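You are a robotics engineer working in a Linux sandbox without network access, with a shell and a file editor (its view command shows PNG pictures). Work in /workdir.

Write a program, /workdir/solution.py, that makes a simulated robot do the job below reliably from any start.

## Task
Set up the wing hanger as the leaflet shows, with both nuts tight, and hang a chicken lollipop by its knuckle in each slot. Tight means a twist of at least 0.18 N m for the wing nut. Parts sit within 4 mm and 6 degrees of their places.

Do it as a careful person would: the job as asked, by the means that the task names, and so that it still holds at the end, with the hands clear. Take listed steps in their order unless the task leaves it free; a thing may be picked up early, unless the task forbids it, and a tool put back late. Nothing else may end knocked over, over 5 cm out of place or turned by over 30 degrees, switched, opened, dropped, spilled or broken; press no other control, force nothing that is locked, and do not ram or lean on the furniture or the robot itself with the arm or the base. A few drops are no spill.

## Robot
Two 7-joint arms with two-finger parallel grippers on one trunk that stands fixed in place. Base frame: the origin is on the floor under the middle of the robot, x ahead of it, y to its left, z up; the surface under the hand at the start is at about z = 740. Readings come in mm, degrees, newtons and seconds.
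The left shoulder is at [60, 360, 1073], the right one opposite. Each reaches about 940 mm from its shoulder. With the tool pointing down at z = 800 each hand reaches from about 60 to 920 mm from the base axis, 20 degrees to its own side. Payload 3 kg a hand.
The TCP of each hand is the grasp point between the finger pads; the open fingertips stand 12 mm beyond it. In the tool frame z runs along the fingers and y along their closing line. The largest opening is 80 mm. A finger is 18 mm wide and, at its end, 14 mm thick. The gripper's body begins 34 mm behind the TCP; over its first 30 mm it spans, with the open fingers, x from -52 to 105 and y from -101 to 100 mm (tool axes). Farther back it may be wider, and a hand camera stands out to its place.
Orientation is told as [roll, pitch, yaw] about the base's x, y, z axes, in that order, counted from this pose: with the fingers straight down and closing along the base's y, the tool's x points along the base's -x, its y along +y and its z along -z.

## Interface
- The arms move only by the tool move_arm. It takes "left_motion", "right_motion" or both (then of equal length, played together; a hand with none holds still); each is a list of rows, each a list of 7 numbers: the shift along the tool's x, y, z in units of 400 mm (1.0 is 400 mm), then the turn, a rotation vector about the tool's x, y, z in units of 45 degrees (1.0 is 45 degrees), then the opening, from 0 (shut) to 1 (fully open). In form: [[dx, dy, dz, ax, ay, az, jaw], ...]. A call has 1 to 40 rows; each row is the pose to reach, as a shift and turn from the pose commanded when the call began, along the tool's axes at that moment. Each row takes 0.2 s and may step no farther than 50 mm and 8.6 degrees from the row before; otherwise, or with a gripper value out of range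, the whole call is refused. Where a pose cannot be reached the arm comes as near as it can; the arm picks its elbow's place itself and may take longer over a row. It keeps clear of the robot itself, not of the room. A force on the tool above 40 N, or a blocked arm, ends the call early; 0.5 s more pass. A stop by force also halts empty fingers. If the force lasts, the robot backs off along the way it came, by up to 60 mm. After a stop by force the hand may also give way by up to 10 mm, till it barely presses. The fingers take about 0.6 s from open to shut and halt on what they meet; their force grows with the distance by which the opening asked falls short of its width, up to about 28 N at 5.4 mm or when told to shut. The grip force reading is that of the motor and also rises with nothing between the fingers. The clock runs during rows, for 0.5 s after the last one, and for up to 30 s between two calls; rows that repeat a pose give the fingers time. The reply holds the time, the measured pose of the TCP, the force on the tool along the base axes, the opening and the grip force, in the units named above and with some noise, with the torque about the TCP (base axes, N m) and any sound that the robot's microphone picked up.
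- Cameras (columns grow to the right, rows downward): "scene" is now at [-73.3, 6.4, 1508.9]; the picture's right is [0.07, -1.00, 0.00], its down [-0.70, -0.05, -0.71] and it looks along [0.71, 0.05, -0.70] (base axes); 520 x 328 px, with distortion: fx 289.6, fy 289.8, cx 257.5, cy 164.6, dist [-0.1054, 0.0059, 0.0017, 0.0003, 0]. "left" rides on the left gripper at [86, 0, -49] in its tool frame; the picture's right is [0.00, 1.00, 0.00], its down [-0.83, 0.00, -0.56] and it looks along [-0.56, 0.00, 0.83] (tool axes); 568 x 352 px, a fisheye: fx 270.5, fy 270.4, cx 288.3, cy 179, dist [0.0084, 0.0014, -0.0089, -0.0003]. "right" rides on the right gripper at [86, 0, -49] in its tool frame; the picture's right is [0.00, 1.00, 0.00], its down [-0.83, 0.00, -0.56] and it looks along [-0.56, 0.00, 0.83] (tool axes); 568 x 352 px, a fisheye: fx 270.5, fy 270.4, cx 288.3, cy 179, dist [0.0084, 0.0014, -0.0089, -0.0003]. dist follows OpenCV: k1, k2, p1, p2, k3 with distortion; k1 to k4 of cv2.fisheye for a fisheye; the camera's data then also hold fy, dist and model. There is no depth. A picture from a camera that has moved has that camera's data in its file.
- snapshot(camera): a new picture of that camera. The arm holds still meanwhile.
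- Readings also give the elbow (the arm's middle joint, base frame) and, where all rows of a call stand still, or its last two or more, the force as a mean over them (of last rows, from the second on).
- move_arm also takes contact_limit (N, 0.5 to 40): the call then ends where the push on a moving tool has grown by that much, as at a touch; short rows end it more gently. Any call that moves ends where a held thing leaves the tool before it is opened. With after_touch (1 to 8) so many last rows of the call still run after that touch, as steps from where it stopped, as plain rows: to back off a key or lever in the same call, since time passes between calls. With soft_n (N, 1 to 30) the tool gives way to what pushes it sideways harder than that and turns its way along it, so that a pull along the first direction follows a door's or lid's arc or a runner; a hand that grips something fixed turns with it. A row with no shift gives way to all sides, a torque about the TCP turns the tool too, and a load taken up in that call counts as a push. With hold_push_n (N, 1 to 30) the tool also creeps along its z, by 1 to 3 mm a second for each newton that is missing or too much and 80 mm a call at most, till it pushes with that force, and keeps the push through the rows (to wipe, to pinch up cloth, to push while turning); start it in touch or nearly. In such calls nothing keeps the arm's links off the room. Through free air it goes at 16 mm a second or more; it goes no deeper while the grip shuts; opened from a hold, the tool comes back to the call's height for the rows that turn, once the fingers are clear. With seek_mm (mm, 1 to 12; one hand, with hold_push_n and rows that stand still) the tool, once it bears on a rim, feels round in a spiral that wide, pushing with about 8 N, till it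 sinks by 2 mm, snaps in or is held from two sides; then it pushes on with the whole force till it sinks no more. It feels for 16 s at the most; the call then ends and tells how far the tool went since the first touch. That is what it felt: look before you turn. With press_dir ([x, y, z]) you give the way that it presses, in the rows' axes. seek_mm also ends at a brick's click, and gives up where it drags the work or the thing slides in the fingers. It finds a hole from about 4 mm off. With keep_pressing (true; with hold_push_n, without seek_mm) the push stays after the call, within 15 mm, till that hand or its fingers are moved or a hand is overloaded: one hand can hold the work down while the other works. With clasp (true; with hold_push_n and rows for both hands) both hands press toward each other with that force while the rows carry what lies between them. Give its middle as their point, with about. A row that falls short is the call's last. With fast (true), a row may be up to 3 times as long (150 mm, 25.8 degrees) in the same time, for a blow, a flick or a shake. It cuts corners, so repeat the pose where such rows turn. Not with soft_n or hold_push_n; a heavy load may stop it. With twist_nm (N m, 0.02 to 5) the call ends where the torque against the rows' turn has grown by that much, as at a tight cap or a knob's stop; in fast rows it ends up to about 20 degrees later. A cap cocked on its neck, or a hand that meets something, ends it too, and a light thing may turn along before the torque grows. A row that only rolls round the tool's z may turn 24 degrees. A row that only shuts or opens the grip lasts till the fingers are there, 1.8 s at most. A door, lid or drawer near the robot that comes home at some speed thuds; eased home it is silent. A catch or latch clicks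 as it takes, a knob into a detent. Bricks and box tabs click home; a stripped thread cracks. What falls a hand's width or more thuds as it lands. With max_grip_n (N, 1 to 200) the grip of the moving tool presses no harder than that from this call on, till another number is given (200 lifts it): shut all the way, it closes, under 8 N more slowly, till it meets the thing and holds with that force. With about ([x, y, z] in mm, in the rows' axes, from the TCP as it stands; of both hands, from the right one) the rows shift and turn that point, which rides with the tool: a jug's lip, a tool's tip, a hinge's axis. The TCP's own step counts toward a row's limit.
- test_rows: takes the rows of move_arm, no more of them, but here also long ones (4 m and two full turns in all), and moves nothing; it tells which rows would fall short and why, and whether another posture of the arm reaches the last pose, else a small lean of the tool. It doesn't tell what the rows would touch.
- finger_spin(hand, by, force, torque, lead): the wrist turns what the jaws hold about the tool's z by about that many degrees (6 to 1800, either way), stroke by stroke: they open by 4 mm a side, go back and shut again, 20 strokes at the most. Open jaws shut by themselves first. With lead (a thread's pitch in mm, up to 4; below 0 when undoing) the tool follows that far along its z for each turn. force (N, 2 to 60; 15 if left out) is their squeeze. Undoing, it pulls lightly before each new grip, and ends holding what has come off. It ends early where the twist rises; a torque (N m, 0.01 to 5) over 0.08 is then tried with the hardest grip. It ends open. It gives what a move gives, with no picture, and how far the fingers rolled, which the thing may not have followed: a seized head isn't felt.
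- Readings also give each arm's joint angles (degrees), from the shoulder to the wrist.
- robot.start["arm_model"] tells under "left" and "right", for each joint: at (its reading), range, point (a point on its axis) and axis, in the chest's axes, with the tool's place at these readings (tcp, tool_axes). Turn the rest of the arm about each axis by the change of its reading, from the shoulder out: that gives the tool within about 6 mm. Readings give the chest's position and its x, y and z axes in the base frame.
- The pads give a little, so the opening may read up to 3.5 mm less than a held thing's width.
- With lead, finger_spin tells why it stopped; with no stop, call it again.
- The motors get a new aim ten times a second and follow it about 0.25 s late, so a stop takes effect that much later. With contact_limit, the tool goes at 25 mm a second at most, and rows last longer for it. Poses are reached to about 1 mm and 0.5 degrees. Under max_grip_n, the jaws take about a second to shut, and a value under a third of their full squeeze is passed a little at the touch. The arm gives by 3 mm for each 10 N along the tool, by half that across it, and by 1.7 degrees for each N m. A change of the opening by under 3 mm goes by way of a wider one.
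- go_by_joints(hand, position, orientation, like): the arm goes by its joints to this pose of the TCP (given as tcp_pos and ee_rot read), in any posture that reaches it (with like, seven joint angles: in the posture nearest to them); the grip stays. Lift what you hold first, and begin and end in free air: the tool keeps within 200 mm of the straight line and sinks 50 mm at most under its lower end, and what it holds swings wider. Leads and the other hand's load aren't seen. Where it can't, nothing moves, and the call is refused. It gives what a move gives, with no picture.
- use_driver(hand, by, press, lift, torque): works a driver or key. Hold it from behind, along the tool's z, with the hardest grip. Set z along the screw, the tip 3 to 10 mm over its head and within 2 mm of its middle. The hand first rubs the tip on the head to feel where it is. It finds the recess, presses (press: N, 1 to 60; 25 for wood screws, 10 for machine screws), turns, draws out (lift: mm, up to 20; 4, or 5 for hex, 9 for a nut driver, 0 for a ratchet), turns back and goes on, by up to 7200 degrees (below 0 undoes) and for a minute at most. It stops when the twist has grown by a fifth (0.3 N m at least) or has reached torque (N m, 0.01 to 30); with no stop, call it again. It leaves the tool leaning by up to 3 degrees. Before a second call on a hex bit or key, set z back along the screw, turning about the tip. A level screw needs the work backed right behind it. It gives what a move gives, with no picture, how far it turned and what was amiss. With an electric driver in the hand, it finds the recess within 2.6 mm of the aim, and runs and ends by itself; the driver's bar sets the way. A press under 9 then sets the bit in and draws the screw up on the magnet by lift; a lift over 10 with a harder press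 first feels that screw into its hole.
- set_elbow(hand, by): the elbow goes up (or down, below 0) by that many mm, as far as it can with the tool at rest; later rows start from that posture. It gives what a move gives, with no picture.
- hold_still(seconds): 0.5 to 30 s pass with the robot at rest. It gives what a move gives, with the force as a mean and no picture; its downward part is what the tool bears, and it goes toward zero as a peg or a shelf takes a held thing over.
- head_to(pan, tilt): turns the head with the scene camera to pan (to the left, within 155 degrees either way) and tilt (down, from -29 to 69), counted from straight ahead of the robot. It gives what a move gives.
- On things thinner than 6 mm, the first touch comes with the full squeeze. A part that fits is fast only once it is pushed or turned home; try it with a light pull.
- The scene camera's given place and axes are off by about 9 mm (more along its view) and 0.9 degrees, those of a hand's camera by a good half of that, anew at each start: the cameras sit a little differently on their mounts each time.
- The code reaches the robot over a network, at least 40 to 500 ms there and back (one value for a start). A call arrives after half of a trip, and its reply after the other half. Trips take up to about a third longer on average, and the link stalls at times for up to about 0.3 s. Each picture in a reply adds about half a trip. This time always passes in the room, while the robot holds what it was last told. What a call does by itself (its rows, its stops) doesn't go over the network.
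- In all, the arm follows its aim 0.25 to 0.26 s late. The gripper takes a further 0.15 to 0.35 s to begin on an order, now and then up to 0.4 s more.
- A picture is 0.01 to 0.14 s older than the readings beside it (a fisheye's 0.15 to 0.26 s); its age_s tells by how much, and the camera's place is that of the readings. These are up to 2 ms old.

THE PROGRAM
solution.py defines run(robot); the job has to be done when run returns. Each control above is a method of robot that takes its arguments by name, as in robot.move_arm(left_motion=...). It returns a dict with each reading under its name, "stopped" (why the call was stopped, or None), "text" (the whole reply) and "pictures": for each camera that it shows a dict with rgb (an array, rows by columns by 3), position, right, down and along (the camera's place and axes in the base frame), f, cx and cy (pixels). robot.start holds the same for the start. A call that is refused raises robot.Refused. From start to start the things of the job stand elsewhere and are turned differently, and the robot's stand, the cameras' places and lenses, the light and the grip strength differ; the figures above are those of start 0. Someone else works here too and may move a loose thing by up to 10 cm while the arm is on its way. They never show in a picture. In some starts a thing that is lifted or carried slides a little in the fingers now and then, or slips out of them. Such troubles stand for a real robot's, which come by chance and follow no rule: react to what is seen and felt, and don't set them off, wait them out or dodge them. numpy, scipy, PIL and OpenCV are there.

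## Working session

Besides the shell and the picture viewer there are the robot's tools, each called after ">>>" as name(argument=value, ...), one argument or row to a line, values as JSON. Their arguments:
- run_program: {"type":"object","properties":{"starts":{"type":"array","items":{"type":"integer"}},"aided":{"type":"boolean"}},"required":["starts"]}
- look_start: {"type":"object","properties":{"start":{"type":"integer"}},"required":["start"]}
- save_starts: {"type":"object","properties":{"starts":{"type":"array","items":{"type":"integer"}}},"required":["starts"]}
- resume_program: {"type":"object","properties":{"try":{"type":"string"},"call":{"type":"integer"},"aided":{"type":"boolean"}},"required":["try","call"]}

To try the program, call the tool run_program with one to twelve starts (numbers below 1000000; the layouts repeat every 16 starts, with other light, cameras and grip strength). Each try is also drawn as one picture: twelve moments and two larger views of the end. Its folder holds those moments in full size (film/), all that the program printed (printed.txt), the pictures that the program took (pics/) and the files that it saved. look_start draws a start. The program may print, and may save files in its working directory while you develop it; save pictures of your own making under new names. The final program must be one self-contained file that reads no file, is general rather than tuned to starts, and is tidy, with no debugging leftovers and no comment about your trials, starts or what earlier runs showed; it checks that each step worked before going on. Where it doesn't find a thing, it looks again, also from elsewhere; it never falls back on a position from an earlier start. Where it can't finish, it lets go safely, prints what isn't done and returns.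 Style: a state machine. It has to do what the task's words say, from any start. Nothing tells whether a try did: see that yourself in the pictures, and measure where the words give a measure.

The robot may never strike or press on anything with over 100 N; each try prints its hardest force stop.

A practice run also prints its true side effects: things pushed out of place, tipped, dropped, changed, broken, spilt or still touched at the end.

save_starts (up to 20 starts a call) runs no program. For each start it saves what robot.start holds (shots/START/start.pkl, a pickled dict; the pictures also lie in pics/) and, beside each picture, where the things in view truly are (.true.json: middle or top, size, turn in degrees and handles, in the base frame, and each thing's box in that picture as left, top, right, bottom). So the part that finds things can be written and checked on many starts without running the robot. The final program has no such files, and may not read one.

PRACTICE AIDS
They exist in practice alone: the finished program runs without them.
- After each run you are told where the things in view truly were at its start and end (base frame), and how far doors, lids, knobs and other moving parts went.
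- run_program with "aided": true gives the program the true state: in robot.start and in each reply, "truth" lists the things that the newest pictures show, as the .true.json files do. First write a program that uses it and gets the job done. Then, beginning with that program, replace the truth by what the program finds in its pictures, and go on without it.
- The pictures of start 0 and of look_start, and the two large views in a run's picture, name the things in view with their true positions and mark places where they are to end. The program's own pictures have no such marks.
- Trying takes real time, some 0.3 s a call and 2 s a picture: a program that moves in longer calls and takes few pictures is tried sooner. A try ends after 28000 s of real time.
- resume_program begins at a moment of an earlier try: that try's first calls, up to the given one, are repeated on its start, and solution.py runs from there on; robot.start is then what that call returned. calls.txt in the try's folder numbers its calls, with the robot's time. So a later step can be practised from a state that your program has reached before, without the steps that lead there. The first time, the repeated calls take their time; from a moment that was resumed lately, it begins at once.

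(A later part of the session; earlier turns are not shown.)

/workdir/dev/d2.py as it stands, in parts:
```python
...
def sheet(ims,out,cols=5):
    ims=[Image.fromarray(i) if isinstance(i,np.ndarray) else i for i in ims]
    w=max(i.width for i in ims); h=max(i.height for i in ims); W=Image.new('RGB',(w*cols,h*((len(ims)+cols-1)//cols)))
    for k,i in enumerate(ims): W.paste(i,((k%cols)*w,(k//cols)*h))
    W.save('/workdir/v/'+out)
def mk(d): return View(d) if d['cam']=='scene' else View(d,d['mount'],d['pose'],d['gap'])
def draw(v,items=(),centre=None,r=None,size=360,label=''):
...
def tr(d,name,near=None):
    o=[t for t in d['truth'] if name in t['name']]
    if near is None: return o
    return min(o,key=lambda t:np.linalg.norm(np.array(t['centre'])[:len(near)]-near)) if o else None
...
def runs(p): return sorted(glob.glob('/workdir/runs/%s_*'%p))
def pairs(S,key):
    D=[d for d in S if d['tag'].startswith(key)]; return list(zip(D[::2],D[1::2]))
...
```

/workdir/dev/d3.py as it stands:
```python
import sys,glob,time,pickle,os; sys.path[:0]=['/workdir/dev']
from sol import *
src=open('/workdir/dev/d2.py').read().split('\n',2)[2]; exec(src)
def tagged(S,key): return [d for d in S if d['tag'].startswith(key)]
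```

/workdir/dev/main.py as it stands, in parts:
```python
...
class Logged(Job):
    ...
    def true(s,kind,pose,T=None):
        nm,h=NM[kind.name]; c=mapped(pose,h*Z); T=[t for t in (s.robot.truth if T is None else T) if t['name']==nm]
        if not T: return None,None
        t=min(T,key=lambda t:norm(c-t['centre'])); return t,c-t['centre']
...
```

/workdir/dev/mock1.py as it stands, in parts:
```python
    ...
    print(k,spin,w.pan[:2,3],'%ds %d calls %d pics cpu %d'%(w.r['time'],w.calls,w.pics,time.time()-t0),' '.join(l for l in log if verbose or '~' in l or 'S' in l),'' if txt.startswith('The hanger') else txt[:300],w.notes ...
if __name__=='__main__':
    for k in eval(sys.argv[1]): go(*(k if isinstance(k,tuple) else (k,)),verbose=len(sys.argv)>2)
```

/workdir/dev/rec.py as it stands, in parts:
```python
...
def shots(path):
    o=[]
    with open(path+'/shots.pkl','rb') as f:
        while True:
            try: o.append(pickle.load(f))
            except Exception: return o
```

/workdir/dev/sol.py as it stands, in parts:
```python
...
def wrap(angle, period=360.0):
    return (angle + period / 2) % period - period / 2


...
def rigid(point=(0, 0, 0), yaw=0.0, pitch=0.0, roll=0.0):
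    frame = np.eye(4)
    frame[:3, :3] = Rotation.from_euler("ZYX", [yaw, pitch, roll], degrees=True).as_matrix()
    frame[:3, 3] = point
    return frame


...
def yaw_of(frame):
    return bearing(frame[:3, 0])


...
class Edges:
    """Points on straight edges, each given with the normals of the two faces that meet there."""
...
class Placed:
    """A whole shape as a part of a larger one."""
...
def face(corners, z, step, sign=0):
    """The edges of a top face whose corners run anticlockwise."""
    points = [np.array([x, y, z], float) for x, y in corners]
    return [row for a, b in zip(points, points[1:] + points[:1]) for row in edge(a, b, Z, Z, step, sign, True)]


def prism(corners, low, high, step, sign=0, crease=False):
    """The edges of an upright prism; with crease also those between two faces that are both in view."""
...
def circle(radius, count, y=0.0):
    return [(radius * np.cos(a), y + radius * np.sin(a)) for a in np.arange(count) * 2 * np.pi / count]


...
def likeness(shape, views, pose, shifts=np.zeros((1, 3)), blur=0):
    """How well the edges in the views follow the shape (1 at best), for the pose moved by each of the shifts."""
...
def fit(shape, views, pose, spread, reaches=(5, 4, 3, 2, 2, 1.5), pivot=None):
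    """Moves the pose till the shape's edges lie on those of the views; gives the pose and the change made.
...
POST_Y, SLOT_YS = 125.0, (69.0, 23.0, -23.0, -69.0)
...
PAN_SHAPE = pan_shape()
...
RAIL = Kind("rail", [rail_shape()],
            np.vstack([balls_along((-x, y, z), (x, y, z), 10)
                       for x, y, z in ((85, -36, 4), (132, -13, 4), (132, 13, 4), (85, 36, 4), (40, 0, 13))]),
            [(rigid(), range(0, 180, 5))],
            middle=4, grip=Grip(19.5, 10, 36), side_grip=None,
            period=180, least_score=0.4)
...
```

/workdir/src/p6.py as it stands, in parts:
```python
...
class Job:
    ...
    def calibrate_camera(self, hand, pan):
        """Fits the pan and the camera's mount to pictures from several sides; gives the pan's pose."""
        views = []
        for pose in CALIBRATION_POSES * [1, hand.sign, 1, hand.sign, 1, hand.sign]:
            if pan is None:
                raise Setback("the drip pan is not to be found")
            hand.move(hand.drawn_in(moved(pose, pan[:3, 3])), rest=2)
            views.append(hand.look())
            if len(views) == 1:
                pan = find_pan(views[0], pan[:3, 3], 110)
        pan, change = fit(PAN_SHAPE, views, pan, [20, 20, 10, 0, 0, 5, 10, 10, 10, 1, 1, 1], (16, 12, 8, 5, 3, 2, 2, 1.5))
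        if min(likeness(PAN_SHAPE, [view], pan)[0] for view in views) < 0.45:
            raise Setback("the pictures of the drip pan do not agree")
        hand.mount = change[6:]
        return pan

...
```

```bash
cd /workdir && cut -c1-210 runs/018_start16/log.txt | sed -n 151,245p; cat dev/d2.py
```

```text
1153s [610] PICK  right  [703.6 -180.3 833.9 30.0 -12.0 0.0] > [700.7 126.9 869.3 0.9 -12.0 0.0] cost 12
   in hand: seen [1.2 0.0 -1.0] ry 0.2 like 0.50 gap 15.7 true [-0.8 0.6 1.1] tilt 1
1171s [621] INSTALL  
the lollipop in near slot 1: the hanger is not where it was
1176s [623] RECOVER  
1181s [625] INSTALL  
   hanger like 0.28 moved [-0.1 0.8 0.3] now [728.7 59.1 750.6] 1.19 [('rail', [732.0, 59.0], -90.0), (' pan', [731.0, 60.0], -90.0)]
   in hand: seen [0.1 0.0 -0.9] ry -0.8 like 0.57 gap 15.7 true [-0.7 0.6 1.2] tilt 1
   [633] 1192s r [698.9, 127.9, 871.7] [-0.4, -10.7, 1.1] F [-0.2, -0.7, 0.0] T [-0.03, -0.01, -0.01] gap 15.7 >> ['stopped in row 4 (right hand): TOUCH; cmd now lies on the ro']
1195s [635] CHECK  
   seated lollipop like 0.49 miss [-2.2 -0.1 0.7] true [-1.2 0.5 -0.6] tilt 0
1199s [639] EXAMINE the lollipop in near slot 2 
   score 1.23 err [-0.9 -0.2 1.2]
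1204s [643] PICK  right  [703.1 -250.2 834.2 0.0 0.0 0.0] > [701.2 81.6 869.6 1.2 0.0 0.0] cost 12
   in hand: seen [0.9 0.0 -0.1] ry 0.4 like 0.56 gap 15.6 true [-0.8 0.1 1.2] tilt 0
1225s [657] INSTALL  
   hanger like 0.34 moved [-0.8 0.6 0.6] now [727.9 59.8 751.3] 1.22 [('rail', [732.0, 59.0], -90.0), (' pan', [731.0, 60.0], -90.0)]
   in hand: seen [1.4 0.0 -0.6] ry 0.3 like 0.57 gap 15.6 true [-0.6 -0.1 1.2] tilt 0
   [665] 1240s r [700.8, 81.2, 870.4] [-0.3, 0.2, 1.2] F [0.5, 0.6, 0.5] T [0.02, 0.0, 0.01] gap 15.6 >> ['stopped in row 5 (right hand): TOUCH; cmd now lies on the ro']
1242s [667] CHECK  
   seated lollipop like 0.57 miss [0.5 -1.5 -0.1] true [0.6 -1.2 -1.3] tilt 0
1246s [671] EXAMINE the lollipop in near slot 3 
   score 1.15 err [-0.8 -0.1 1.6]
1252s [675] PICK  right  [734.2 -349.1 820.6 0.1 0.0 0.0] > [701.4 36.2 870.3 1.2 0.0 0.0] cost 11
   in hand: seen [1.3 0.0 0.1] ry -0.1 like 0.49 gap 15.5 true [-0.0 -0.2 2.0] tilt 0
1273s [689] INSTALL  
   hanger like 0.27 moved [-0.5 0.0 -0.3] now [727.4 59.8 751.0] 1.20 [('rail', [732.0, 59.0], -90.0), (' pan', [731.0, 60.0], -90.0)]
   in hand: seen [1.3 0.0 -0.2] ry -0.5 like 0.57 gap 15.5 true [0.1 -0.4 1.5] tilt 0
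   [697] 1287s r [701.7, 37.1, 870.8] [0.0, 0.2, 1.1] F [-0.6, 0.5, -0.1] T [-0.01, -0.01, -0.01] gap 15.5 >> ['stopped in row 5 (right hand): TOUCH; cmd now lies on the ro']
1291s [699] CHECK  
   seated lollipop like 0.59 miss [0.5 0.5 0.0] true [1.1 0.7 -1.0] tilt 0
1295s [703] EXAMINE the lollipop in near slot 4 
   score 1.16 err [-0.3 -0.2 1.5]
1300s [707] PICK  right  [628.7 -311.2 830.5 -0.1 0.0 0.0] > [701.9 -9.7 870.0 1.2 0.0 0.0] cost 11
   in hand: seen [0.2 0.0 -0.3] ry 0.8 like 0.51 gap 15.9 true [-0.6 -0.7 1.2] tilt 1
1320s [721] INSTALL  
the lollipop in near slot 4: the hanger is not where it was
1325s [723] RECOVER  
1329s [725] INSTALL  
the lollipop in near slot 4: the hanger is not where it was
1332s [727] RECOVER  
1336s [729] INSTALL  
the lollipop in near slot 4: the hanger is not where it was
1338s [731] RECOVER  
1342s [733] SET_DOWN  
   [735] 1348s r [595.4, -1.4, 830.5] [0.0, 0.0, 0.0] F [-0.3, -0.2, -0.6] T [0.03, 0.0, 0.02] gap 15.8 >> ['stopped in row 10 (right hand): TOUCH; cmd now lies on the r']
1353s [738] EXAMINE the lollipop in near slot 4 
   score 1.20 err [0.3 -0.3 1.1]
1356s [742] PICK  right  [596.3 -2.3 830.1 -0.1 0.0 0.0] > [701.9 -9.7 870.0 1.2 0.0 0.0] cost 9
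   in hand: seen [1.7 0.0 -1.6] ry 0.7 like 0.51 gap 15.7 true [0.2 0.3 0.6] tilt 0
1374s [754] INSTALL  
the lollipop in near slot 4: the hanger is not where it was
1377s [756] RECOVER  
1381s [758] INSTALL  
the lollipop in near slot 4: the hanger is not where it was
1384s [760] RECOVER  
1388s [762] INSTALL  
the lollipop in near slot 4: the hanger is not where it was
1390s [764] RECOVER  
1394s [766] SET_DOWN  
   [768] 1401s r [596.1, -0.9, 829.7] [-0.1, -0.1, 0.2] F [-0.4, 0.1, 0.5] T [0.02, 0.03, 0.03] gap 15.7 >> ['stopped in row 11 (right hand): TOUCH; cmd now lies on the r']
1405s [771] EXAMINE the lollipop in near slot 4 
   score 1.21 err [-0.4 -0.7 1.7]
1409s [775] PICK  right  [595.6 -0.7 830.7 -0.1 0.0 0.0] > [701.9 -9.7 870.0 1.2 0.0 0.0] cost 9
   in hand: seen [0.9 0.0 -0.4] ry 0.4 like 0.52 gap 15.9 true [-1.1 -0.2 2.1] tilt 1
1426s [787] INSTALL  
   hanger like 0.26 moved [-0.5 0.3 -0.2] now [727.0 60.1 750.7] 1.33 [('rail', [732.0, 59.0], -90.0), (' pan', [731.0, 60.0], -90.0)]
   in hand: seen [0.8 0.0 0.0] ry 0.2 like 0.59 gap 15.9 true [-1.2 -0.4 1.5] tilt 1
   [795] 1439s r [700.7, -10.0, 870.7] [0.0, 0.2, 1.2] F [0.4, 0.9, 0.0] T [-0.01, -0.02, 0.01] gap 15.9 >> ['stopped in row 5 (right hand): TOUCH; cmd now lies on the ro']
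1442s [797] CHECK  
   seated lollipop like 0.44 miss [-0.3 -0.2 0.4] true [0.4 -0.5 -0.7] tilt 0
1446s [801] INSPECT  
   seated nut NO true [6.9 -0.1 -0.7] tilt 0
   seated lollipop NO true [5.6 -1.7 -0.7] tilt 0
   seated lollipop NO true [4.6 -2.7 -0.7] tilt 0
   seated lollipop like 0.44 miss [0.5 -0.9 1.0] true [0.6 -0.4 -0.7] tilt 0
   seated lollipop like 0.56 miss [1.7 -1.9 0.8] true [1.5 -1.5 -0.7] tilt 0
   seated nut like 0.21 miss [1.5 -0.2 -0.1] true [1.1 -0.1 -0.7] tilt 0
   seated lollipop like 0.42 miss [3.2 -1.5 1.3] true [3.5 -1.7 -0.7] tilt 0
   seated lollipop like 0.37 miss [1.4 -2.0 -0.9] true [1.4 -1.7 -0.7] tilt 0
   seated lollipop like 0.55 miss [1.2 0.5 0.8] true [1.5 0.5 -0.7] tilt 0
   seated lollipop like 0.44 miss [0.8 -0.5 0.6] true [0.4 -0.5 -0.7] tilt 0
1460s [810] SEARCH the left wing nut 
the left wing nut: no nut is to be found within reach
1608s [851] RECOVER  
1624s [854] SEARCH the left wing nut 
the left wing nut: no nut is to be found within reach
1771s [896] RECOVER  
1784s [899] FINISH  
Not done: the left wing nut, the lollipop in far slot 1, the lollipop in far slot 2
END 1787s calls 900 pics 211 setbacks 15
import sys,glob,time,pickle,os; sys.path[:0]=['/workdir/src','/workdir/dev']
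from p4 import *
from rec import shots
from PIL import Image, ImageDraw
np.set_printoptions(precision=1,suppress=True,linewidth=200)
def sheet(ims,out,cols=5):
    ims=[Image.fromarray(i) if isinstance(i,np.ndarray) else i for i in ims]
    w=max(i.width for i in ims); h=max(i.height for i in ims); W=Image.new('RGB',(w*cols,h*((len(ims)+cols-1)//cols)))
    for k,i in enumerate(ims): W.paste(i,((k%cols)*w,(k//cols)*h))
    W.save('/workdir/v/'+out)
def mk(d): return View(d) if d['cam']=='scene' else View(d,d['mount'],d['pose'],d['gap'])
def draw(v,items=(),centre=None,r=None,size=360,label=''):
    if centre is None: M=np.array([[-1.,0,v.size[0]-1],[0,-1,v.size[1]-1]])*size/360; wh=tuple((v.size*size/360).astype(int))
    else:
        u=v.project(np.array(centre[:3],float)); k=size/2/(r*v.focal[0]/np.linalg.norm(np.array(centre[:3])-v.eye))
        M=np.array([[-k,0,size/2+u[0]*k],[0,-k,size/2+u[1]*k]]); wh=(size,size)
    if not v.fisheye: M=-M; M[:,2]+=wh
    im=Image.fromarray(cv2.warpAffine(np.clip(v.rgb*1.25,0,255).astype(np.uint8),M,wh,flags=cv2.INTER_CUBIC)); D=ImageDraw.Draw(im)
    for (shape,pose),col in zip(items,[(0,255,0),(255,0,255),(0,255,255),(0,0,255)]*19):
        if pose is None: continue
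        p,uv,n,s=contour(shape,v,pose)
        for q in uv@M[:,:2].T+M[:,2]: D.ellipse([q[0]-.7,q[1]-.7,q[0]+.7,q[1]+.7],fill=col)
    D.text((2,2),label,fill=(255,255,0)); return im
def tr(d,name,near=None):
    o=[t for t in d['truth'] if name in t['name']]
    if near is None: return o
    return min(o,key=lambda t:np.linalg.norm(np.array(t['centre'])[:len(near)]-near)) if o else None
def panof(S): return np.mean([t['centre'] for t in tr(S[0],'hanger post')],0)+[10,-215,-58]
def runs(p): return sorted(glob.glob('/workdir/runs/%s_*'%p))
def pairs(S,key):
    D=[d for d in S if d['tag'].startswith(key)]; return list(zip(D[::2],D[1::2]))
def scatter(pts,label,size=400):
    im=Image.new('RGB',(size,size),'white'); D=ImageDraw.Draw(im); X=np.array([p[:2] for p in pts],float); lo,hi=X.min(0),X.max(0)
    f=lambda p:(30+(p[0]-lo[0])/(hi[0]-lo[0])*(size-45),size-25-(p[1]-lo[1])/(hi[1]-lo[1])*(size-45))
    for k in range(6):
        v=lo+(hi-lo)*k/5; x,y=f(v); D.line([x,15,x,size-20],fill='#eee'); D.line([25,y,size,y],fill='#eee'); D.text((x-10,size-15),'%.2f'%v[0],fill='black'); D.text((0,y-5),'%.2f'%v[1],fill='black')
    for p in pts: x,y=f(p); D.ellipse([x-2,y-2,x+2,y+2],fill=p[2])
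    D.text((40,2),label,fill='black'); return im
```

```bash
cd /workdir && cut -c1-220 runs/018_start31/log.txt | sed -n 1,100p;  cut -c1-220 runs/018_start31/log.txt | tail -32
```

```text
0s [0] CALIBRATE  
  pan [679.6 110.5 750.7] -0.09 ['[-1.7 -0.8 8.9 -0.0 -0.0 0.4]', '[1.0 -4.4 -0.4 0.0 -0.3 -0.2]'] leaflet 1
63s [35] SURVEY  
   post [(-44, 214, 0.36), (25, 214, 0.28)]
   nut [(-191, 316, 0.52), (-135, 394, 0.39, 'L85')]
   rail [(-145, 136, 0.77)]
   lollipop [(-62, -178, 1.24), (-27, -240, 1.22), (-163, -220, 1.14), (-93, -310, 1.25), (-159, -310, 1.23), (-25, -309, 1.2), (40, -240, 1.16), (166, -293, 1.04, 'L-2')]
153s [64] EXAMINE the right post 
   score 0.37 err [-0.9 0.3 2.4] dyaw 0.1
165s [69] PICK  left  [634.1 325.3 839.9 0.1 0.0 0.0] > [679.4 -14.5 842.7 -0.1 0.0 0.0] cost 4
   in hand: seen [-0.0 0.0 -0.6] ry -0.8 like 0.41 gap 13.7 true [-1.3 -0.5 1.8] tilt 0
190s [83] INSTALL  
   hanger like 0.72 moved [0.1 0.2 0.4] now [679.6 110.7 751.1] -0.05 [(' pan', [680.0, 110.0], -90.0)]
   in hand: seen [-1.5 0.0 0.1] ry -0.9 like 0.36 gap 13.5 true [-1.0 0.1 1.0] tilt 0
   [89] 202s l [678.6, -14.5, 843.2] [0.0, 0.1, -0.3] F [0.0, -0.1, 0.5] T [-0.07, 0.01, -0.01] gap 13.5 >> ['stopped in row 10 (left hand): TOUCH; cmd now lies on the ro']
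205s [91] CHECK  
   seated post like 0.41 miss [-0.4 0.0 0.7] true [0.5 0.3 -1.6] tilt 0
209s [95] EXAMINE the left post 
   score 0.34 err [0.1 0.1 0.5] dyaw 0.0
214s [99] PICK  left  [705.1 325.1 838.0 0.0 0.0 0.0] > [679.7 235.7 843.1 -0.0 0.0 0.0] cost 1
   in hand: seen [1.3 0.0 0.1] ry 2.1 like 0.32 gap 14.2 true [0.2 0.1 0.0] tilt 0
235s [108] INSTALL  
   hanger like 0.57 moved [-0.2 -0.5 -0.3] now [679.4 110.3 750.9] -0.08 [(' pan', [680.0, 110.0], -90.0)]
   in hand: seen [0.2 0.0 -0.9] ry -0.7 like 0.39 gap 14.2 true [0.9 0.5 0.9] tilt 0
   [115] 245s l [680.5, 234.4, 870.0] [0.0, 3.0, 0.1] F [-0.4, 0.0, -0.1] T [0.04, 0.03, -0.04] gap 14.2 >> ['stopped in row 4 (left hand): TOUCH; cmd now lies on the row']
   [116] 262s l [680.4, 229.8, 868.3] [0.5, 2.1, -0.3] F [3.3, 4.0, 6.2] T [0.35, -0.22, 0.02] gap 14.4 >> ['the left tool went since the first touch: [-0.2, -4.6, -1.7]']
the left post: it does not go into its place
263s [117] RECOVER  
266s [119] INSTALL  
   hanger like 0.54 moved [0.3 0.2 -0.2] now [679.8 110.5 750.7] -0.10 [(' pan', [680.0, 110.0], -90.0)]
   in hand: seen [3.8 0.0 -1.8] ry 5.9 like 0.41 gap 14.0 true [0.4 -0.2 -1.0] tilt 1
   [126] 275s l [680.6, 235.8, 868.4] [-0.3, -3.8, 0.0] F [0.3, 0.2, 0.4] T [0.0, -0.01, 0.01] gap 14.0 >> ['stopped in row 3 (left hand): TOUCH; cmd now lies on the row']
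   [127] 294s l [681.1, 237.0, 838.7] [-1.3, -4.2, -0.5] F [-0.1, 0.5, 0.5] T [-0.01, 0.0, -0.01] gap 14.0 >> ['the left tool went since the first touch: [0.5, 1.2, -29.6]', 'stopped in row 2 (left hand): it sank and bea
297s [129] CHECK  
   seated post like 0.42 miss [-0.9 -0.0 0.6] true [0.0 -0.5 -1.2] tilt 0
301s [133] EXAMINE the rail 
   hanger like 0.53 moved [-0.2 0.4 -0.2] now [679.6 110.8 750.5] -0.05 [(' pan', [680.0, 110.0], -90.0)]
   score 0.73 err [-0.3 0.5 1.4] dyaw -0.2
310s [141] PICK  left  [533.7 246.4 770.9 80.8 -0.2 0.3] > [679.6 110.8 874.0 -90.0 0.0 0.0] cost 5
   in hand: seen [0.1 0.0 -0.3] ry -0.6 like 0.64 gap 9.8 true [0.6 0.3 0.9] tilt 0
334s [154] INSTALL  
   in hand: seen [0.1 0.0 -0.2] ry -0.7 like 0.57 gap 9.8 true [0.2 0.2 0.7] tilt 0
   [161] 349s l [679.6, 110.8, 874.5] [0.0, 0.0, -90.1] F [0.5, 1.1, -1.9] T [-0.07, 0.0, 0.0] gap 9.8 >> ['stopped in row 8 (left hand): TOUCH; cmd now lies on the row']
352s [163] CHECK  
   seated rail like 0.48 miss [-0.5 0.7 1.1] true [-0.6 0.2 -0.5] tilt 0
358s [167] EXAMINE the right wing nut 
   score 0.47 err [0.3 0.3 0.2] dyaw -1.1
363s [171] PICK  left  [488.3 427.3 773.7 30.9 0.0 0.0] > [679.5 -14.2 882.0 -21.1 0.0 0.0] cost 7
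   in hand: seen [-0.2 0.0 0.0] ry 1.4 like 0.28 gap 3.5 true [0.6 -0.2 0.2] tilt 0
377s [179] INSTALL  
   hanger like 0.25 moved [1.0 -0.1 0.0] now [680.6 110.7 750.5] -0.30 [('rail', [679.0, 111.0], 90.0), (' pan', [680.0, 110.0], -90.0)]
   in hand: seen [0.1 0.0 -0.5] ry 0.3 like 0.44 gap 3.6 true [1.1 0.3 0.2] tilt 0
   [184] 387s l [680.8, -14.8, 888.7] [0.2, 0.1, -21.4] F [0.1, 0.4, 0.0] T [-0.02, 0.03, 0.03] gap 3.6 >> ['stopped in row 5 (left hand): TOUCH; cmd now lies on the row']
387s [184] TIGHTEN  
   [233] 491s l [680.4, -14.7, 883.7] [0.2, -0.2, -32.2] F [0.1, -2.2, 0.8] T [-0.11, -0.03, -0.07] gap 3.7 >> ['stopped in row 6 (left hand): the torque grew by the amount ']
   twist 0.30
510s [246] CHECK  
   seated nut like 0.27 miss [-0.3 0.1 0.5] true [0.1 0.3 -0.5] tilt 0
514s [250] EXAMINE the left wing nut 
   score 0.42 err [-0.1 0.3 1.4] tilt 94/96
521s [254] PICK  left stand [544.2 510.2 748.0 -94.5 1.1 0.0] > [545.1 450.8 770.7 90.0 58.0 0.0] cost 4
   [262] 537s l [544.7, 511.1, 752.5] [0.0, 1.2, -94.4] F [-0.2, -0.1, -0.5] T [0.0, 0.0, 0.04] gap 48.1 >> ['stopped in row 4 (left hand): TOUCH; cmd now lies on the row']
542s [265] SET_DOWN  
   [268] 553s l [544.1, 450.7, 769.7] [0.2, 57.9, 90.0] F [-0.1, -0.7, 0.2] T [0.0, -0.01, 0.03] gap 30.0 >> ['stopped in row 11 (left hand): TOUCH; cmd now lies on the ro']
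558s [271] EXAMINE the left wing nut 
   score 0.47 err [-1.0 0.3 1.1] dyaw -0.7
564s [275] PICK  left  [543.0 456.3 774.6 19.3 0.0 0.0] > [681.2 235.7 882.0 -1.3 0.0 0.0] cost 4
   in hand: seen [0.0 0.0 0.4] ry 0.6 like 0.32 gap 3.5 true [-0.1 0.9 1.8] tilt 1
582s [287] INSTALL  
   hanger like 0.27 moved [0.0 0.2 -0.4] now [680.6 110.9 750.2] 0.46 [('rail', [680.0, 112.0], 90.0), (' pan', [680.0, 111.0], -90.0)]
   in hand: seen [-0.7 0.0 0.0] ry 0.0 like 0.37 gap 3.5 true [-0.5 0.6 1.2] tilt 1
   [294] 593s l [679.2, 235.5, 888.8] [0.4, 0.0, -0.9] F [0.4, 0.0, -0.5] T [-0.03, -0.05, 0.01] gap 3.5 >> ['stopped in row 5 (left hand): TOUCH; cmd now lies on the row']
593s [294] TIGHTEN  
   [343] 696s l [679.6, 235.6, 884.0] [0.4, 0.0, -13.8] F [0.3, 0.3, -0.4] T [-0.02, -0.01, -0.05] gap 3.5 >> ['stopped in row 6 (left hand): the torque grew by the amount ']
   twist 0.30
715s [356] CHECK  
   seated nut like 0.28 miss [-0.6 -0.1 0.9] true [0.4 0.1 -0.2] tilt 0
719s [360] EXAMINE the lollipop in far slot 1 
   score 1.18 err [-0.9 0.3 1.8]
726s [364] PICK  left  [519.1 -199.7 834.8 -0.0 0.0 0.0] > [707.1 180.1 869.2 0.5 0.0 0.0] cost 11
   in hand: seen [1.3 0.0 -0.5] ry 0.3 like 0.52 gap 15.6 true [-1.0 -0.1 2.4] tilt 0
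745s [375] INSTALL  
   hanger like 0.50 moved [-2.3 1.4 1.0] now [678.3 112.3 751.1] -0.08 [('rail', [679.0, 112.0], 90.0), (' pan', [680.0, 111.0], -90.0)]
   in hand: seen [0.9 0.0 0.6] ry -0.4 like 0.41 gap 15.6 true [-0.3 -0.1 2.7] tilt 0
   [382] 759s l [705.2, 181.5, 871.3] [-0.2, -0.2, -0.1] F [-0.8, -0.5, -0.2] T [-0.01, -0.01, 0.0] gap 15.6 >> ['stopped in row 5 (left hand): TOUCH; cmd now lies on the row']
762s [384] CHECK  
   seated lollipop like 0.57 miss [-0.7 0.2 -0.3] true [0.6 0.8 -1.1] tilt 0
766s [388] EXAMINE the lollipop in far slot 2 
   score 1.17 err [-0.2 -0.4 1.0]
772s [392] PICK  left  [515.8 -110.4 834.0 0.0 0.0 0.0] > [705.4 135.2 870.1 -0.1 0.0 0.0] cost 11
   in hand: seen [-0.1 0.0 -1.1] ry -0.3 like 0.60 gap 16.2 true [-0.2 0.4 0.8] tilt 0
789s [402] INSTALL  
   hanger like 0.47 moved [-0.0 0.3 0.3] now [678.3 112.6 751.5] -0.14 [('rail', [679.0, 112.0], 90.0), (' pan', [680.0, 111.0], -90.0)]
   in hand: seen [0.5 0.0 -1.6] ry 0.6 like 0.39 gap 16.2 true [-0.4 -0.1 0.6] tilt 0
   [409] 802s l [706.7, 135.9, 870.6] [-0.1, 0.2, -0.1] F [0.4, -0.5, 0.1] T [0.01, -0.01, -0.01] gap 16.2 >> ['stopped in row 5 (left hand): TOUCH; cmd now lies on the row']
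805s [411] CHECK  
   seated lollipop like 0.49 miss [0.8 1.0 0.6] true [1.7 0.5 -1.5] tilt 0
809s [415] EXAMINE the lollipop in far slot 3 
   score 1.22 err [-0.3 0.2 1.5]
814s [419] PICK  left  [653.7 -129.8 834.5 60.0 0.0 0.0] > [705.2 89.5 870.5 -0.1 0.0 0.0] cost 12
969s [521] EXAMINE the lollipop in near slot 2 
   score 1.24 err [0.2 0.4 0.7]
975s [525] PICK  right  [652.2 -199.6 833.7 0.0 0.0 0.0] > [651.8 134.4 870.2 0.0 0.0 0.0] cost 12
   in hand: seen [1.1 0.0 -0.9] ry -1.2 like 0.50 gap 15.9 true [-0.3 0.2 1.0] tilt 0
994s [537] INSTALL  
   hanger like 0.38 moved [-0.8 0.9 -0.9] now [678.0 112.3 750.3] 0.09 [('rail', [679.0, 112.0], 90.0), (' pan', [680.0, 111.0], -90.0)]
   in hand: seen [0.4 0.0 -0.6] ry -0.3 like 0.45 gap 15.9 true [-0.4 0.5 0.1] tilt 0
   [545] 1008s r [650.4, 135.2, 870.6] [-0.3, -1.0, 0.4] F [-0.3, -0.2, 0.4] T [-0.03, -0.01, 0.0] gap 15.9 >> ['stopped in row 4 (right hand): TOUCH; cmd now lies on the ro']
1011s [547] CHECK  
   seated lollipop like 0.58 miss [-0.2 -0.3 0.7] true [1.0 -0.3 -0.3] tilt 0
1015s [551] EXAMINE the lollipop in near slot 3 
   score 1.12 err [-0.8 0.4 0.8]
1020s [555] PICK  right  [720.2 -129.6 833.8 -59.9 0.0 0.0] > [651.1 89.3 869.3 0.1 0.0 0.0] cost 11
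   in hand: seen [1.7 0.0 -0.7] ry 0.5 like 0.42 gap 15.9 true [-0.0 0.2 0.6] tilt 1
1041s [569] INSTALL  
   hanger like 0.36 moved [-0.1 0.2 0.2] now [678.0 112.5 750.6] 0.11 [('rail', [679.0, 112.0], 90.0), (' pan', [680.0, 111.0], -90.0)]
   in hand: seen [1.7 0.0 -1.2] ry -0.1 like 0.48 gap 15.9 true [-0.4 0.3 0.6] tilt 1
   [577] 1055s r [651.3, 88.9, 870.5] [0.3, 0.4, -0.2] F [0.0, 0.1, 0.3] T [0.0, 0.01, -0.01] gap 15.9 >> ['stopped in row 4 (right hand): TOUCH; cmd now lies on the ro']
1058s [579] CHECK  
   seated lollipop like 0.52 miss [0.3 0.0 0.1] true [0.0 -0.4 -0.6] tilt 0
1062s [583] SEARCH the lollipop in near slot 4 
the lollipop in near slot 4: no lollipop is to be found within reach
1127s [624] RECOVER  
1131s [627] SEARCH the lollipop in near slot 4 
the lollipop in near slot 4: no lollipop is to be found within reach
1192s [669] RECOVER  
1197s [672] SEARCH the lollipop in near slot 4 
the lollipop in near slot 4: no lollipop is to be found within reach
1262s [714] RECOVER  
1266s [717] FINISH  
Not done: the lollipop in near slot 4
END 1269s calls 718 pics 185 setbacks 5
```

```bash
cd /workdir && cut -c1-250 runs/018_start18/log.txt | sed -n 28,100p; cat > dev/u1.py <<'E'
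from d3 import *
S=shots(runs('018')[0])
print(len(S), S[0].keys())
a=tagged(S,'install the lollipop in near slot 4')[0]; b=tagged(S,'check the lollipop in near slot 2')[0]; c=tagged(S,'install the right wing nut')[0]; e=tagged(S,'check the rail')[0]
ims=[]
for d in (a,b,c,e):
    t=tr(d,'slotted rail')[0]; print(t)
    pose=rigid((t['centre'][0],t['centre'][1],854),90)
    ims.append(draw(mk(d),[(RAIL.shape,pose)],size=520,label=d['tag']))
sheet(ims,'a.png',2)
E
cd dev && python3 u1.py
```

```text
251s [117] CHECK  
   seated post like 0.43 miss [0.1 0.3 0.2] true [-0.1 0.8 -1.1] tilt 0
255s [121] EXAMINE the rail 
   hanger like 0.55 moved [-0.6 0.1 -0.0] now [680.2 -39.7 750.6] -0.18 [(' pan', [681.0, -39.0], -90.0)]
   score 0.73 err [-0.2 -0.9 1.1] dyaw 0.4
262s [129] PICK  left  [521.8 -42.9 770.6 -93.6 0.1 0.1] > [680.2 -39.7 874.1 -90.2 0.0 0.0] cost 5
   in hand: seen [-0.2 0.0 0.9] ry -0.6 like 0.62 gap 9.9 true [0.0 -0.2 1.1] tilt 0
284s [143] INSTALL  
   in hand: seen [-0.1 0.0 0.1] ry -0.7 like 0.56 gap 9.9 true [0.7 0.2 1.0] tilt 0
   [150] 295s l [679.9, -39.4, 874.5] [0.3, 0.3, -89.9] F [-0.3, -0.4, -2.3] T [-0.01, 0.01, -0.02] gap 9.9 >> ['stopped in row 8 (left hand): TOUCH; cmd now lies on the row']
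298s [152] CHECK  
   seated rail like 0.52 miss [-0.7 -0.2 1.0] true [-0.2 0.7 -0.6] tilt 0
302s [156] EXAMINE the right wing nut 
   score 0.52 err [-0.9 0.0 0.0] dyaw -0.8
312s [161] PICK  right  [513.1 159.0 773.5 19.2 0.0 0.0] > [679.8 -164.7 882.1 37.5 0.0 0.0] cost 6
   in hand: seen [-1.2 0.0 0.8] ry 0.0 like 0.37 gap 3.4 true [-1.1 -0.3 0.1] tilt 0
328s [174] INSTALL  
the right wing nut: the hanger is not where it was
332s [176] RECOVER  
342s [178] INSTALL  
the right wing nut: the hanger is not where it was
344s [180] RECOVER  
354s [182] INSTALL  
the right wing nut: the hanger is not where it was
355s [184] RECOVER  
367s [186] SET_DOWN  
   [188] 374s r [514.0, 138.1, 774.0] [-0.4, 0.1, -0.6] F [-0.1, -0.8, 0.1] T [0.0, 0.02, -0.01] gap 3.4 >> ['stopped in row 9 (right hand): TOUCH; cmd now lies on the ro']
378s [191] EXAMINE the right wing nut 
   score 0.49 err [-0.5 -0.3 -0.2] dyaw -0.1
381s [195] PICK  right  [514.5 138.7 773.3 -1.1 0.0 0.0] > [679.8 -164.7 882.1 37.5 0.0 0.0] cost 5
   in hand: seen [-0.8 0.0 0.8] ry 0.7 like 0.26 gap 3.4 true [-0.4 -0.6 -0.2] tilt 0
396s [207] INSTALL  
the right wing nut: the hanger is not where it was
400s [209] RECOVER  
419s [211] INSTALL  
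the right wing nut: the hanger is not where it was
420s [213] RECOVER  
430s [215] INSTALL  
the right wing nut: the hanger is not where it was
431s [217] RECOVER  
440s [219] SET_DOWN  
   [221] 447s r [509.5, 139.7, 773.2] [0.1, -0.4, -0.1] F [0.4, 0.0, 0.2] T [0.0, -0.01, 0.03] gap 3.4 >> ['stopped in row 11 (right hand): TOUCH; cmd now lies on the r']
451s [224] EXAMINE the right wing nut 
   score 0.52 err [-0.3 -0.4 -0.5] dyaw -0.0
454s [228] PICK  right  [509.7 139.6 773.0 -0.0 0.0 0.0] > [679.8 -164.7 882.1 37.5 0.0 0.0] cost 5
   in hand: seen [-0.5 0.0 0.6] ry 0.6 like 0.29 gap 3.5 true [-0.1 0.1 -0.4] tilt 0
467s [237] INSTALL  
the right wing nut: the hanger is not where it was
471s [239] RECOVER  
482s [241] INSTALL  
the right wing nut: the hanger is not where it was
484s [243] RECOVER  
500s [245] INSTALL  
the right wing nut: the hanger is not where it was
501s [247] RECOVER  
516s [249] SET_DOWN  
   [251] 524s r [508.8, 139.4, 773.1] [0.1, 0.2, -0.4] F [-0.4, 1.1, -0.2] T [0.01, 0.0, 0.02] gap 3.5 >> ['stopped in row 11 (right hand): TOUCH; cmd now lies on the r']
527s [254] EXAMINE the left wing nut 
   score 0.51 err [-0.5 -0.2 -0.4] dyaw -0.1
531s [258] PICK  right  [509.5 138.8 773.1 -0.1 0.0 0.0] > [680.6 85.3 882.1 55.7 0.0 0.0] cost 4
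   in hand: seen [-0.8 0.0 1.4] ry 0.8 like 0.42 gap 3.4 true [0.3 -0.0 0.2] tilt 1
545s [269] INSTALL  
the left wing nut: the hanger is not where it was
548s [271] RECOVER  
555s [273] INSTALL  
the left wing nut: the hanger is not where it was
556s [275] RECOVER  
562s [277] INSTALL  
the left wing nut: the hanger is not where it was
564s [279] RECOVER  
572s [281] SET_DOWN  
   [283] 578s r [510.4, 139.3, 773.6] [0.0, 0.2, 0.4] F [0.1, -0.1, -0.1] T [0.02, 0.02, -0.01] gap 3.4 >> ['stopped in row 11 (right hand): TOUCH; cmd now lies on the r']
581s [286] EXAMINE the left wing nut 
211 dict_keys(['position', 'right', 'down', 'along', 'f', 'cx', 'cy', 'fy', 'dist', 'model', 'age_s', 'rgb', 'tag', 'cam', 'truth', 'call', 'time'])
{'name': 'slotted rail', 'centre': [732.0, 59.0, 865.0], 'size': [280.0, 90.0, 22.0], 'yaw': -90.0, 'tilt': 0, 'foot_top_z': [854.0, 876.0]}
{'name': 'slotted rail', 'centre': [732.0, 59.0, 865.0], 'size': [280.0, 90.0, 22.0], 'yaw': -90.0, 'tilt': 0, 'foot_top_z': [854.0, 876.0]}
{'name': 'slotted rail', 'centre': [731.0, 59.0, 865.0], 'size': [280.0, 90.0, 22.0], 'yaw': -90.0, 'tilt': 0, 'foot_top_z': [854.0, 876.0]}
{'name': 'slotted rail', 'centre': [731.0, 59.0, 865.0], 'size': [280.0, 90.0, 22.0], 'yaw': -90.0, 'tilt': 0, 'foot_top_z': [854.0, 876.0]}
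```

View /workdir/v/a.png

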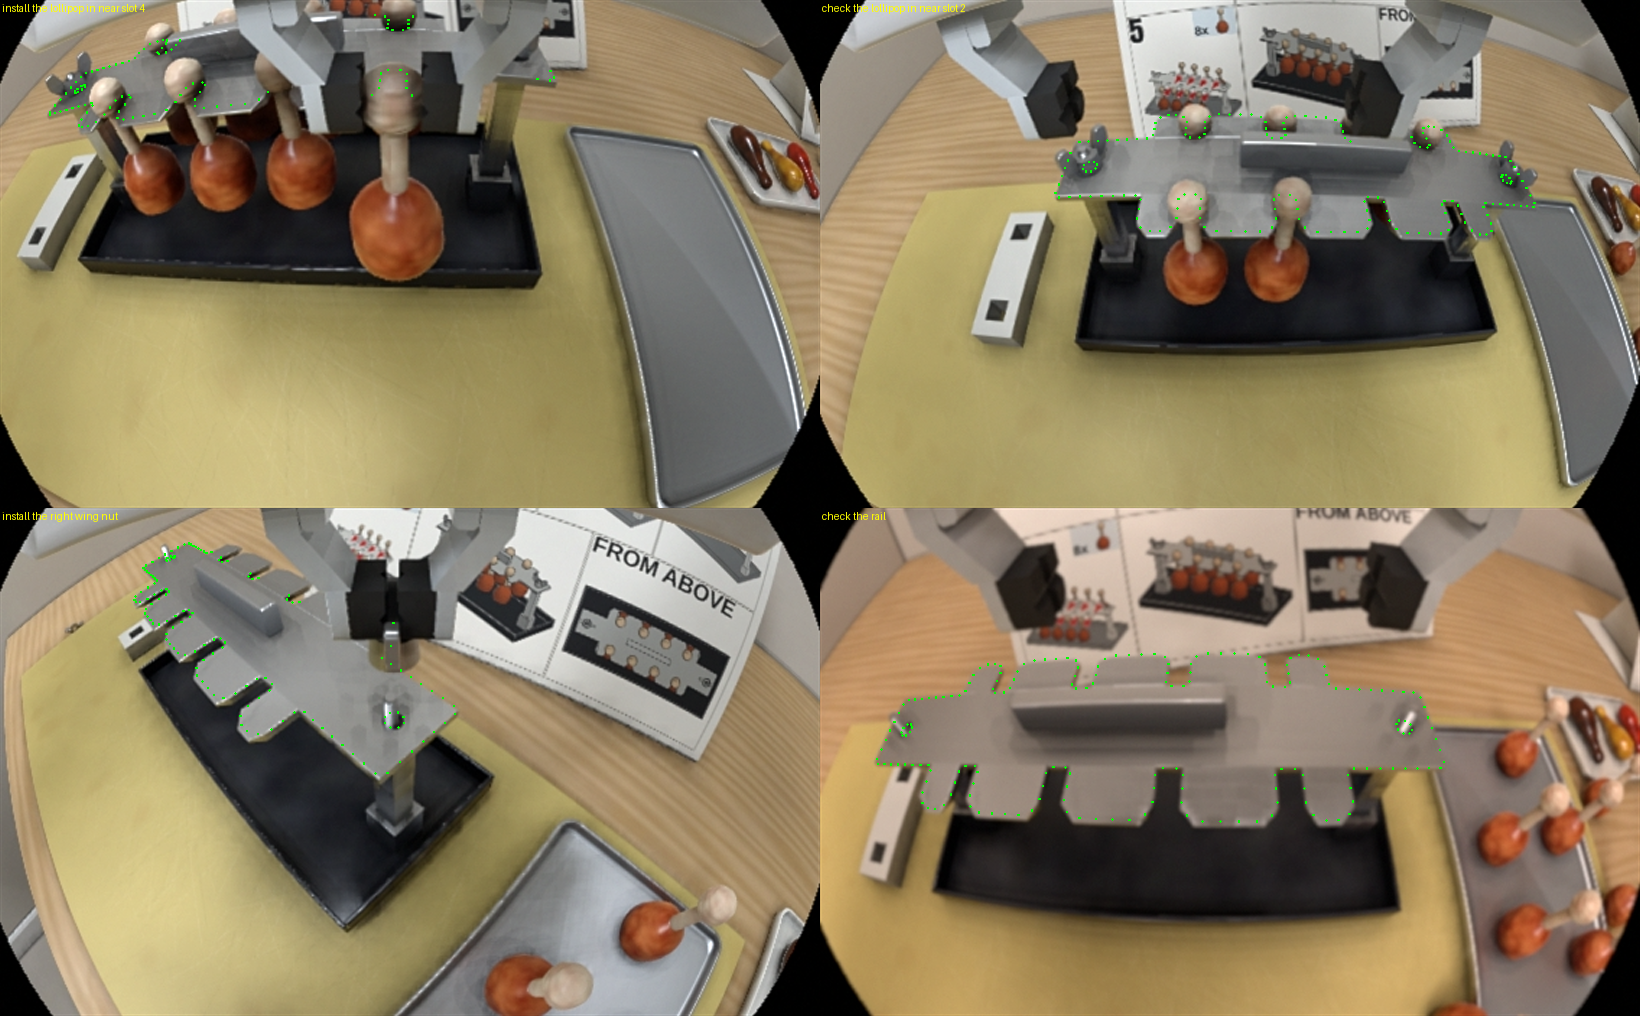

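```bash
cd /workdir && grep -n -B6 -A12 "missed the nut" runs/017*/log.txt | cut -c1-260 | head -60; grep -h -A3 "INSTALL" runs/018_start8/log.txt | grep -v INSTALL | cut -c1-200 | head -24
```

```text
   hanger like 0.76 moved [-0.2 -0.4 0.5] now [680.1 59.7 751.0] -0.01 [(' pan', [680.0, 60.0], -90.0)]
   in hand: seen [-0.6 0.0 0.0] ry 0.7 like 0.33 gap 13.8 true [1.7 0.4 -0.0] tilt 0
   [87] 184s l [679.3, -64.4, 869.9] [-0.1, 0.0, 0.0] F [0.0, -0.2, 0.7] T [-0.05, -0.02, 0.01] gap 13.8 >> ['stopped in row 4 (left hand): TOUCH; cmd now lies on the row']
--
   hanger like 0.61 moved [0.2 0.4 -0.9] now [680.3 60.1 750.1] -0.10 [(' pan', [680.0, 60.0], -90.0)]
   in hand: seen [0.3 0.0 0.1] ry -0.8 like 0.39 gap 13.7 true [0.7 0.1 1.1] tilt 0
   [116] 230s l [680.7, 185.6, 843.1] [-0.2, 0.0, -0.4] F [-0.3, -1.2, -0.2] T [-0.01, 0.01, 0.01] gap 13.7 >> ['stopped in row 10 (left hand): TOUCH; cmd now lies on the ro']
--
   in hand: seen [0.6 0.0 -0.4] ry -0.4 like 0.54 gap 9.9 true [0.5 0.2 0.6] tilt 0
   [151] 277s l [679.7, 59.8, 874.2] [0.3, 0.1, -89.9] F [-0.3, 0.5, -3.4] T [0.09, -0.04, -0.01] gap 9.9 >> ['stopped in row 8 (left hand): TOUCH; cmd now lies on the row']
280s [153] CHECK  
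--
the right wing nut: the hanger is not where it was
311s [176] RECOVER  
the right wing nut: the hanger is not where it was
322s [180] RECOVER  
the right wing nut: the hanger is not where it was
331s [184] RECOVER  
336s [186] SET_DOWN  
--
   hanger like 0.27 moved [-0.0 0.1 -0.2] now [680.1 60.2 750.4] 0.00 [('rail', [680.0, 61.0], -90.0), (' pan', [680.0, 60.0], -90.0)]
   in hand: seen [-0.5 0.0 -1.5] ry -0.8 like 0.49 gap 3.4 true [-0.7 0.3 -0.6] tilt 1
   [214] 380s l [679.7, -64.0, 887.0] [0.3, 0.0, -24.3] F [-0.3, -1.4, 0.1] T [-0.01, 0.01, -0.01] gap 3.4 >> ['stopped in row 5 (left hand): TOUCH; cmd now lies on the row']
--
```

```bash
cd /workdir/dev && cat > u2.py <<'E'
from d3 import *
def rail_outline():
    cuts = [-93.0] + [y + side * 5.4 for y in SLOT_YS[::-1] for side in (-1, 1)] + [93.0]
    half = [(21.8, -140)]
    for a, b in zip(cuts[::2], cuts[1::2]):
        half += [(21.8, a), (39.4, a), (44, a + 4.6), (44, b - 4.6), (39.4, b), (21.8, b)]
    half += [(21.8, 140)]
    return half + [(-x, -y) for x, y in half]
holes = face(circle(4.3, 8, POST_Y), 4, 9) + face(circle(4.3, 8, -POST_Y), 4, 9)
R1=[Placed(RAIL.shape,rigid((0,0,104),90))]
R2=[Placed([Edges(prism(rail_outline(),0,4,6)+holes)],rigid((0,0,104)))]
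R3=[Placed([Edges(prism(rail_outline(),0,4,6,crease=True)+holes)],rigid((0,0,104)))]
V={'pan':PAN_SHAPE,'face':R1,'prism':R2,'crease':R3,'pan+prism':PAN_SHAPE+R2}
if __name__=='__main__':
  rng=np.random.default_rng(0); E={}
  for r in runs('018')+runs('017'):
    S=shots(r); z=float(open(r+'/log.txt').read().split('pan [')[1].split(']')[0].split()[2])
    groups=[('check '+a['tag'].split()[2][:4].replace('righ','nut').replace('left','nut'),[a,b]) for a,b in pairs(S,'check') if 'post' not in a['tag']]
    groups+=[('inst '+('nut' if 'nut' in a['tag'] else a['tag'].split()[4]),[a]) for a in tagged(S,'install') if 'nut' in a['tag'] or 'loll' in a['tag']]
    for key,ds in groups:
        T=[t for d in ds for t in tr(d,'slotted rail')]; P=[t for d in ds for t in tr(d,'drip pan')]
        if not T or not P: continue
        vs=[mk(d) for d in ds]; t=T[0]; true=rigid((*t['centre'][:2],z),wrap(t['yaw']-90,180))
        for n,sh in V.items():
            p,_=fit(sh,vs,true@rigid((*rng.normal(0,1.5,2),0),rng.normal(0,.5)),[4,4,0,0,0,1.5])
            ref=np.array(P[0]['centre'][:2]) if n=='pan' else true[:2,3]
            E.setdefault((key,n),[]).append([*(p[:2,3]-ref),yaw_of(p)-yaw_of(true),likeness(sh,vs,p)[0]])
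  np.set_printoptions(precision=2)
  for k in sorted(E): e=np.array(E[k]); print('%-12s %-10s'%k,len(e),'mean',e.mean(0),'sd',e.std(0)[:3],'minlike %.2f'%e[:,3].min())
E
python3 u2.py
```

```text
check loll   crease     23 mean [-0.44  0.07 -0.01  0.37] sd [0.69 0.27 0.3 ] minlike 0.20
check loll   face       23 mean [-1.07  0.06 -0.09  0.42] sd [1.47 0.25 0.32] minlike 0.31
check loll   pan        23 mean [ 0.22 -0.19  0.06  0.41] sd [0.59 0.43 0.12] minlike 0.33
check loll   pan+prism  23 mean [ 0.43  0.05 -0.    0.38] sd [0.79 0.25 0.17] minlike 0.33
check loll   prism      23 mean [-0.35  0.05 -0.02  0.39] sd [0.44 0.23 0.28] minlike 0.30
check nut    crease     7 mean [-0.07 -0.22 -0.18  0.47] sd [0.65 0.47 0.18] minlike 0.43
check nut    face       7 mean [-0.12 -0.21 -0.28  0.52] sd [0.74 0.5  0.18] minlike 0.47
check nut    pan        7 mean [ 0.16 -0.15  0.06  0.43] sd [0.97 0.29 0.34] minlike 0.36
check nut    pan+prism  7 mean [ 0.32 -0.35 -0.07  0.45] sd [0.65 0.54 0.1 ] minlike 0.40
check nut    prism      7 mean [ 0.08 -0.3  -0.16  0.49] sd [0.68 0.54 0.18] minlike 0.46
check rail   crease     4 mean [ 0.21 -0.15 -0.18  0.5 ] sd [0.18 0.65 0.22] minlike 0.48
check rail   face       4 mean [ 0.47 -0.2  -0.12  0.52] sd [0.2  0.62 0.14] minlike 0.50
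check rail   pan        4 mean [-0.09 -0.01  0.03  0.35] sd [0.55 0.57 0.1 ] minlike 0.28
check rail   pan+prism  4 mean [ 0.36 -0.21 -0.1   0.42] sd [0.14 0.58 0.17] minlike 0.38
check rail   prism      4 mean [ 0.08 -0.06 -0.18  0.5 ] sd [0.34 0.61 0.22] minlike 0.48
inst far     crease     12 mean [-0.08  0.    0.05  0.44] sd [0.99 0.29 0.39] minlike 0.21
inst far     face       12 mean [-0.15 -0.04  0.03  0.35] sd [1.46 1.35 0.52] minlike 0.09
inst far     pan        12 mean [0.86 0.29 0.41 0.08] sd [3.   1.57 0.68] minlike 0.01
inst far     pan+prism  12 mean [-0.25 -0.38  0.06  0.19] sd [0.88 0.76 0.6 ] minlike 0.09
inst far     prism      12 mean [-0.42 -0.45 -0.21  0.35] sd [1.09 1.15 0.62] minlike 0.14
inst near    crease     18 mean [ 0.24  0.46 -0.2   0.29] sd [0.62 1.4  0.23] minlike 0.21
inst near    face       18 mean [-1.07  0.01 -0.04  0.3 ] sd [1.66 0.72 0.66] minlike 0.24
inst near    pan        18 mean [-0.25 -0.33  0.06  0.48] sd [0.28 0.36 0.03] minlike 0.41
inst near    pan+prism  18 mean [-0.46  0.27  0.06  0.43] sd [0.75 0.4  0.03] minlike 0.37
inst near    prism      18 mean [ 0.46  0.43 -0.22  0.33] sd [0.89 1.   0.34] minlike 0.25
inst nut     crease     31 mean [-0.59 -0.55  0.01  0.48] sd [0.64 0.6  0.2 ] minlike 0.38
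inst nut     face       31 mean [-0.95 -0.51  0.06  0.5 ] sd [0.72 0.7  0.24] minlike 0.06
inst nut     pan        31 mean [-0.2  -0.59 -0.03  0.34] sd [0.89 1.35 0.26] minlike 0.22
inst nut     pan+prism  31 mean [-0.23 -0.75  0.07  0.38] sd [0.96 0.81 0.23] minlike 0.19
inst nut     prism      31 mean [-0.35 -0.29  0.13  0.45] sd [0.61 0.74 0.32] minlike 0.16
```

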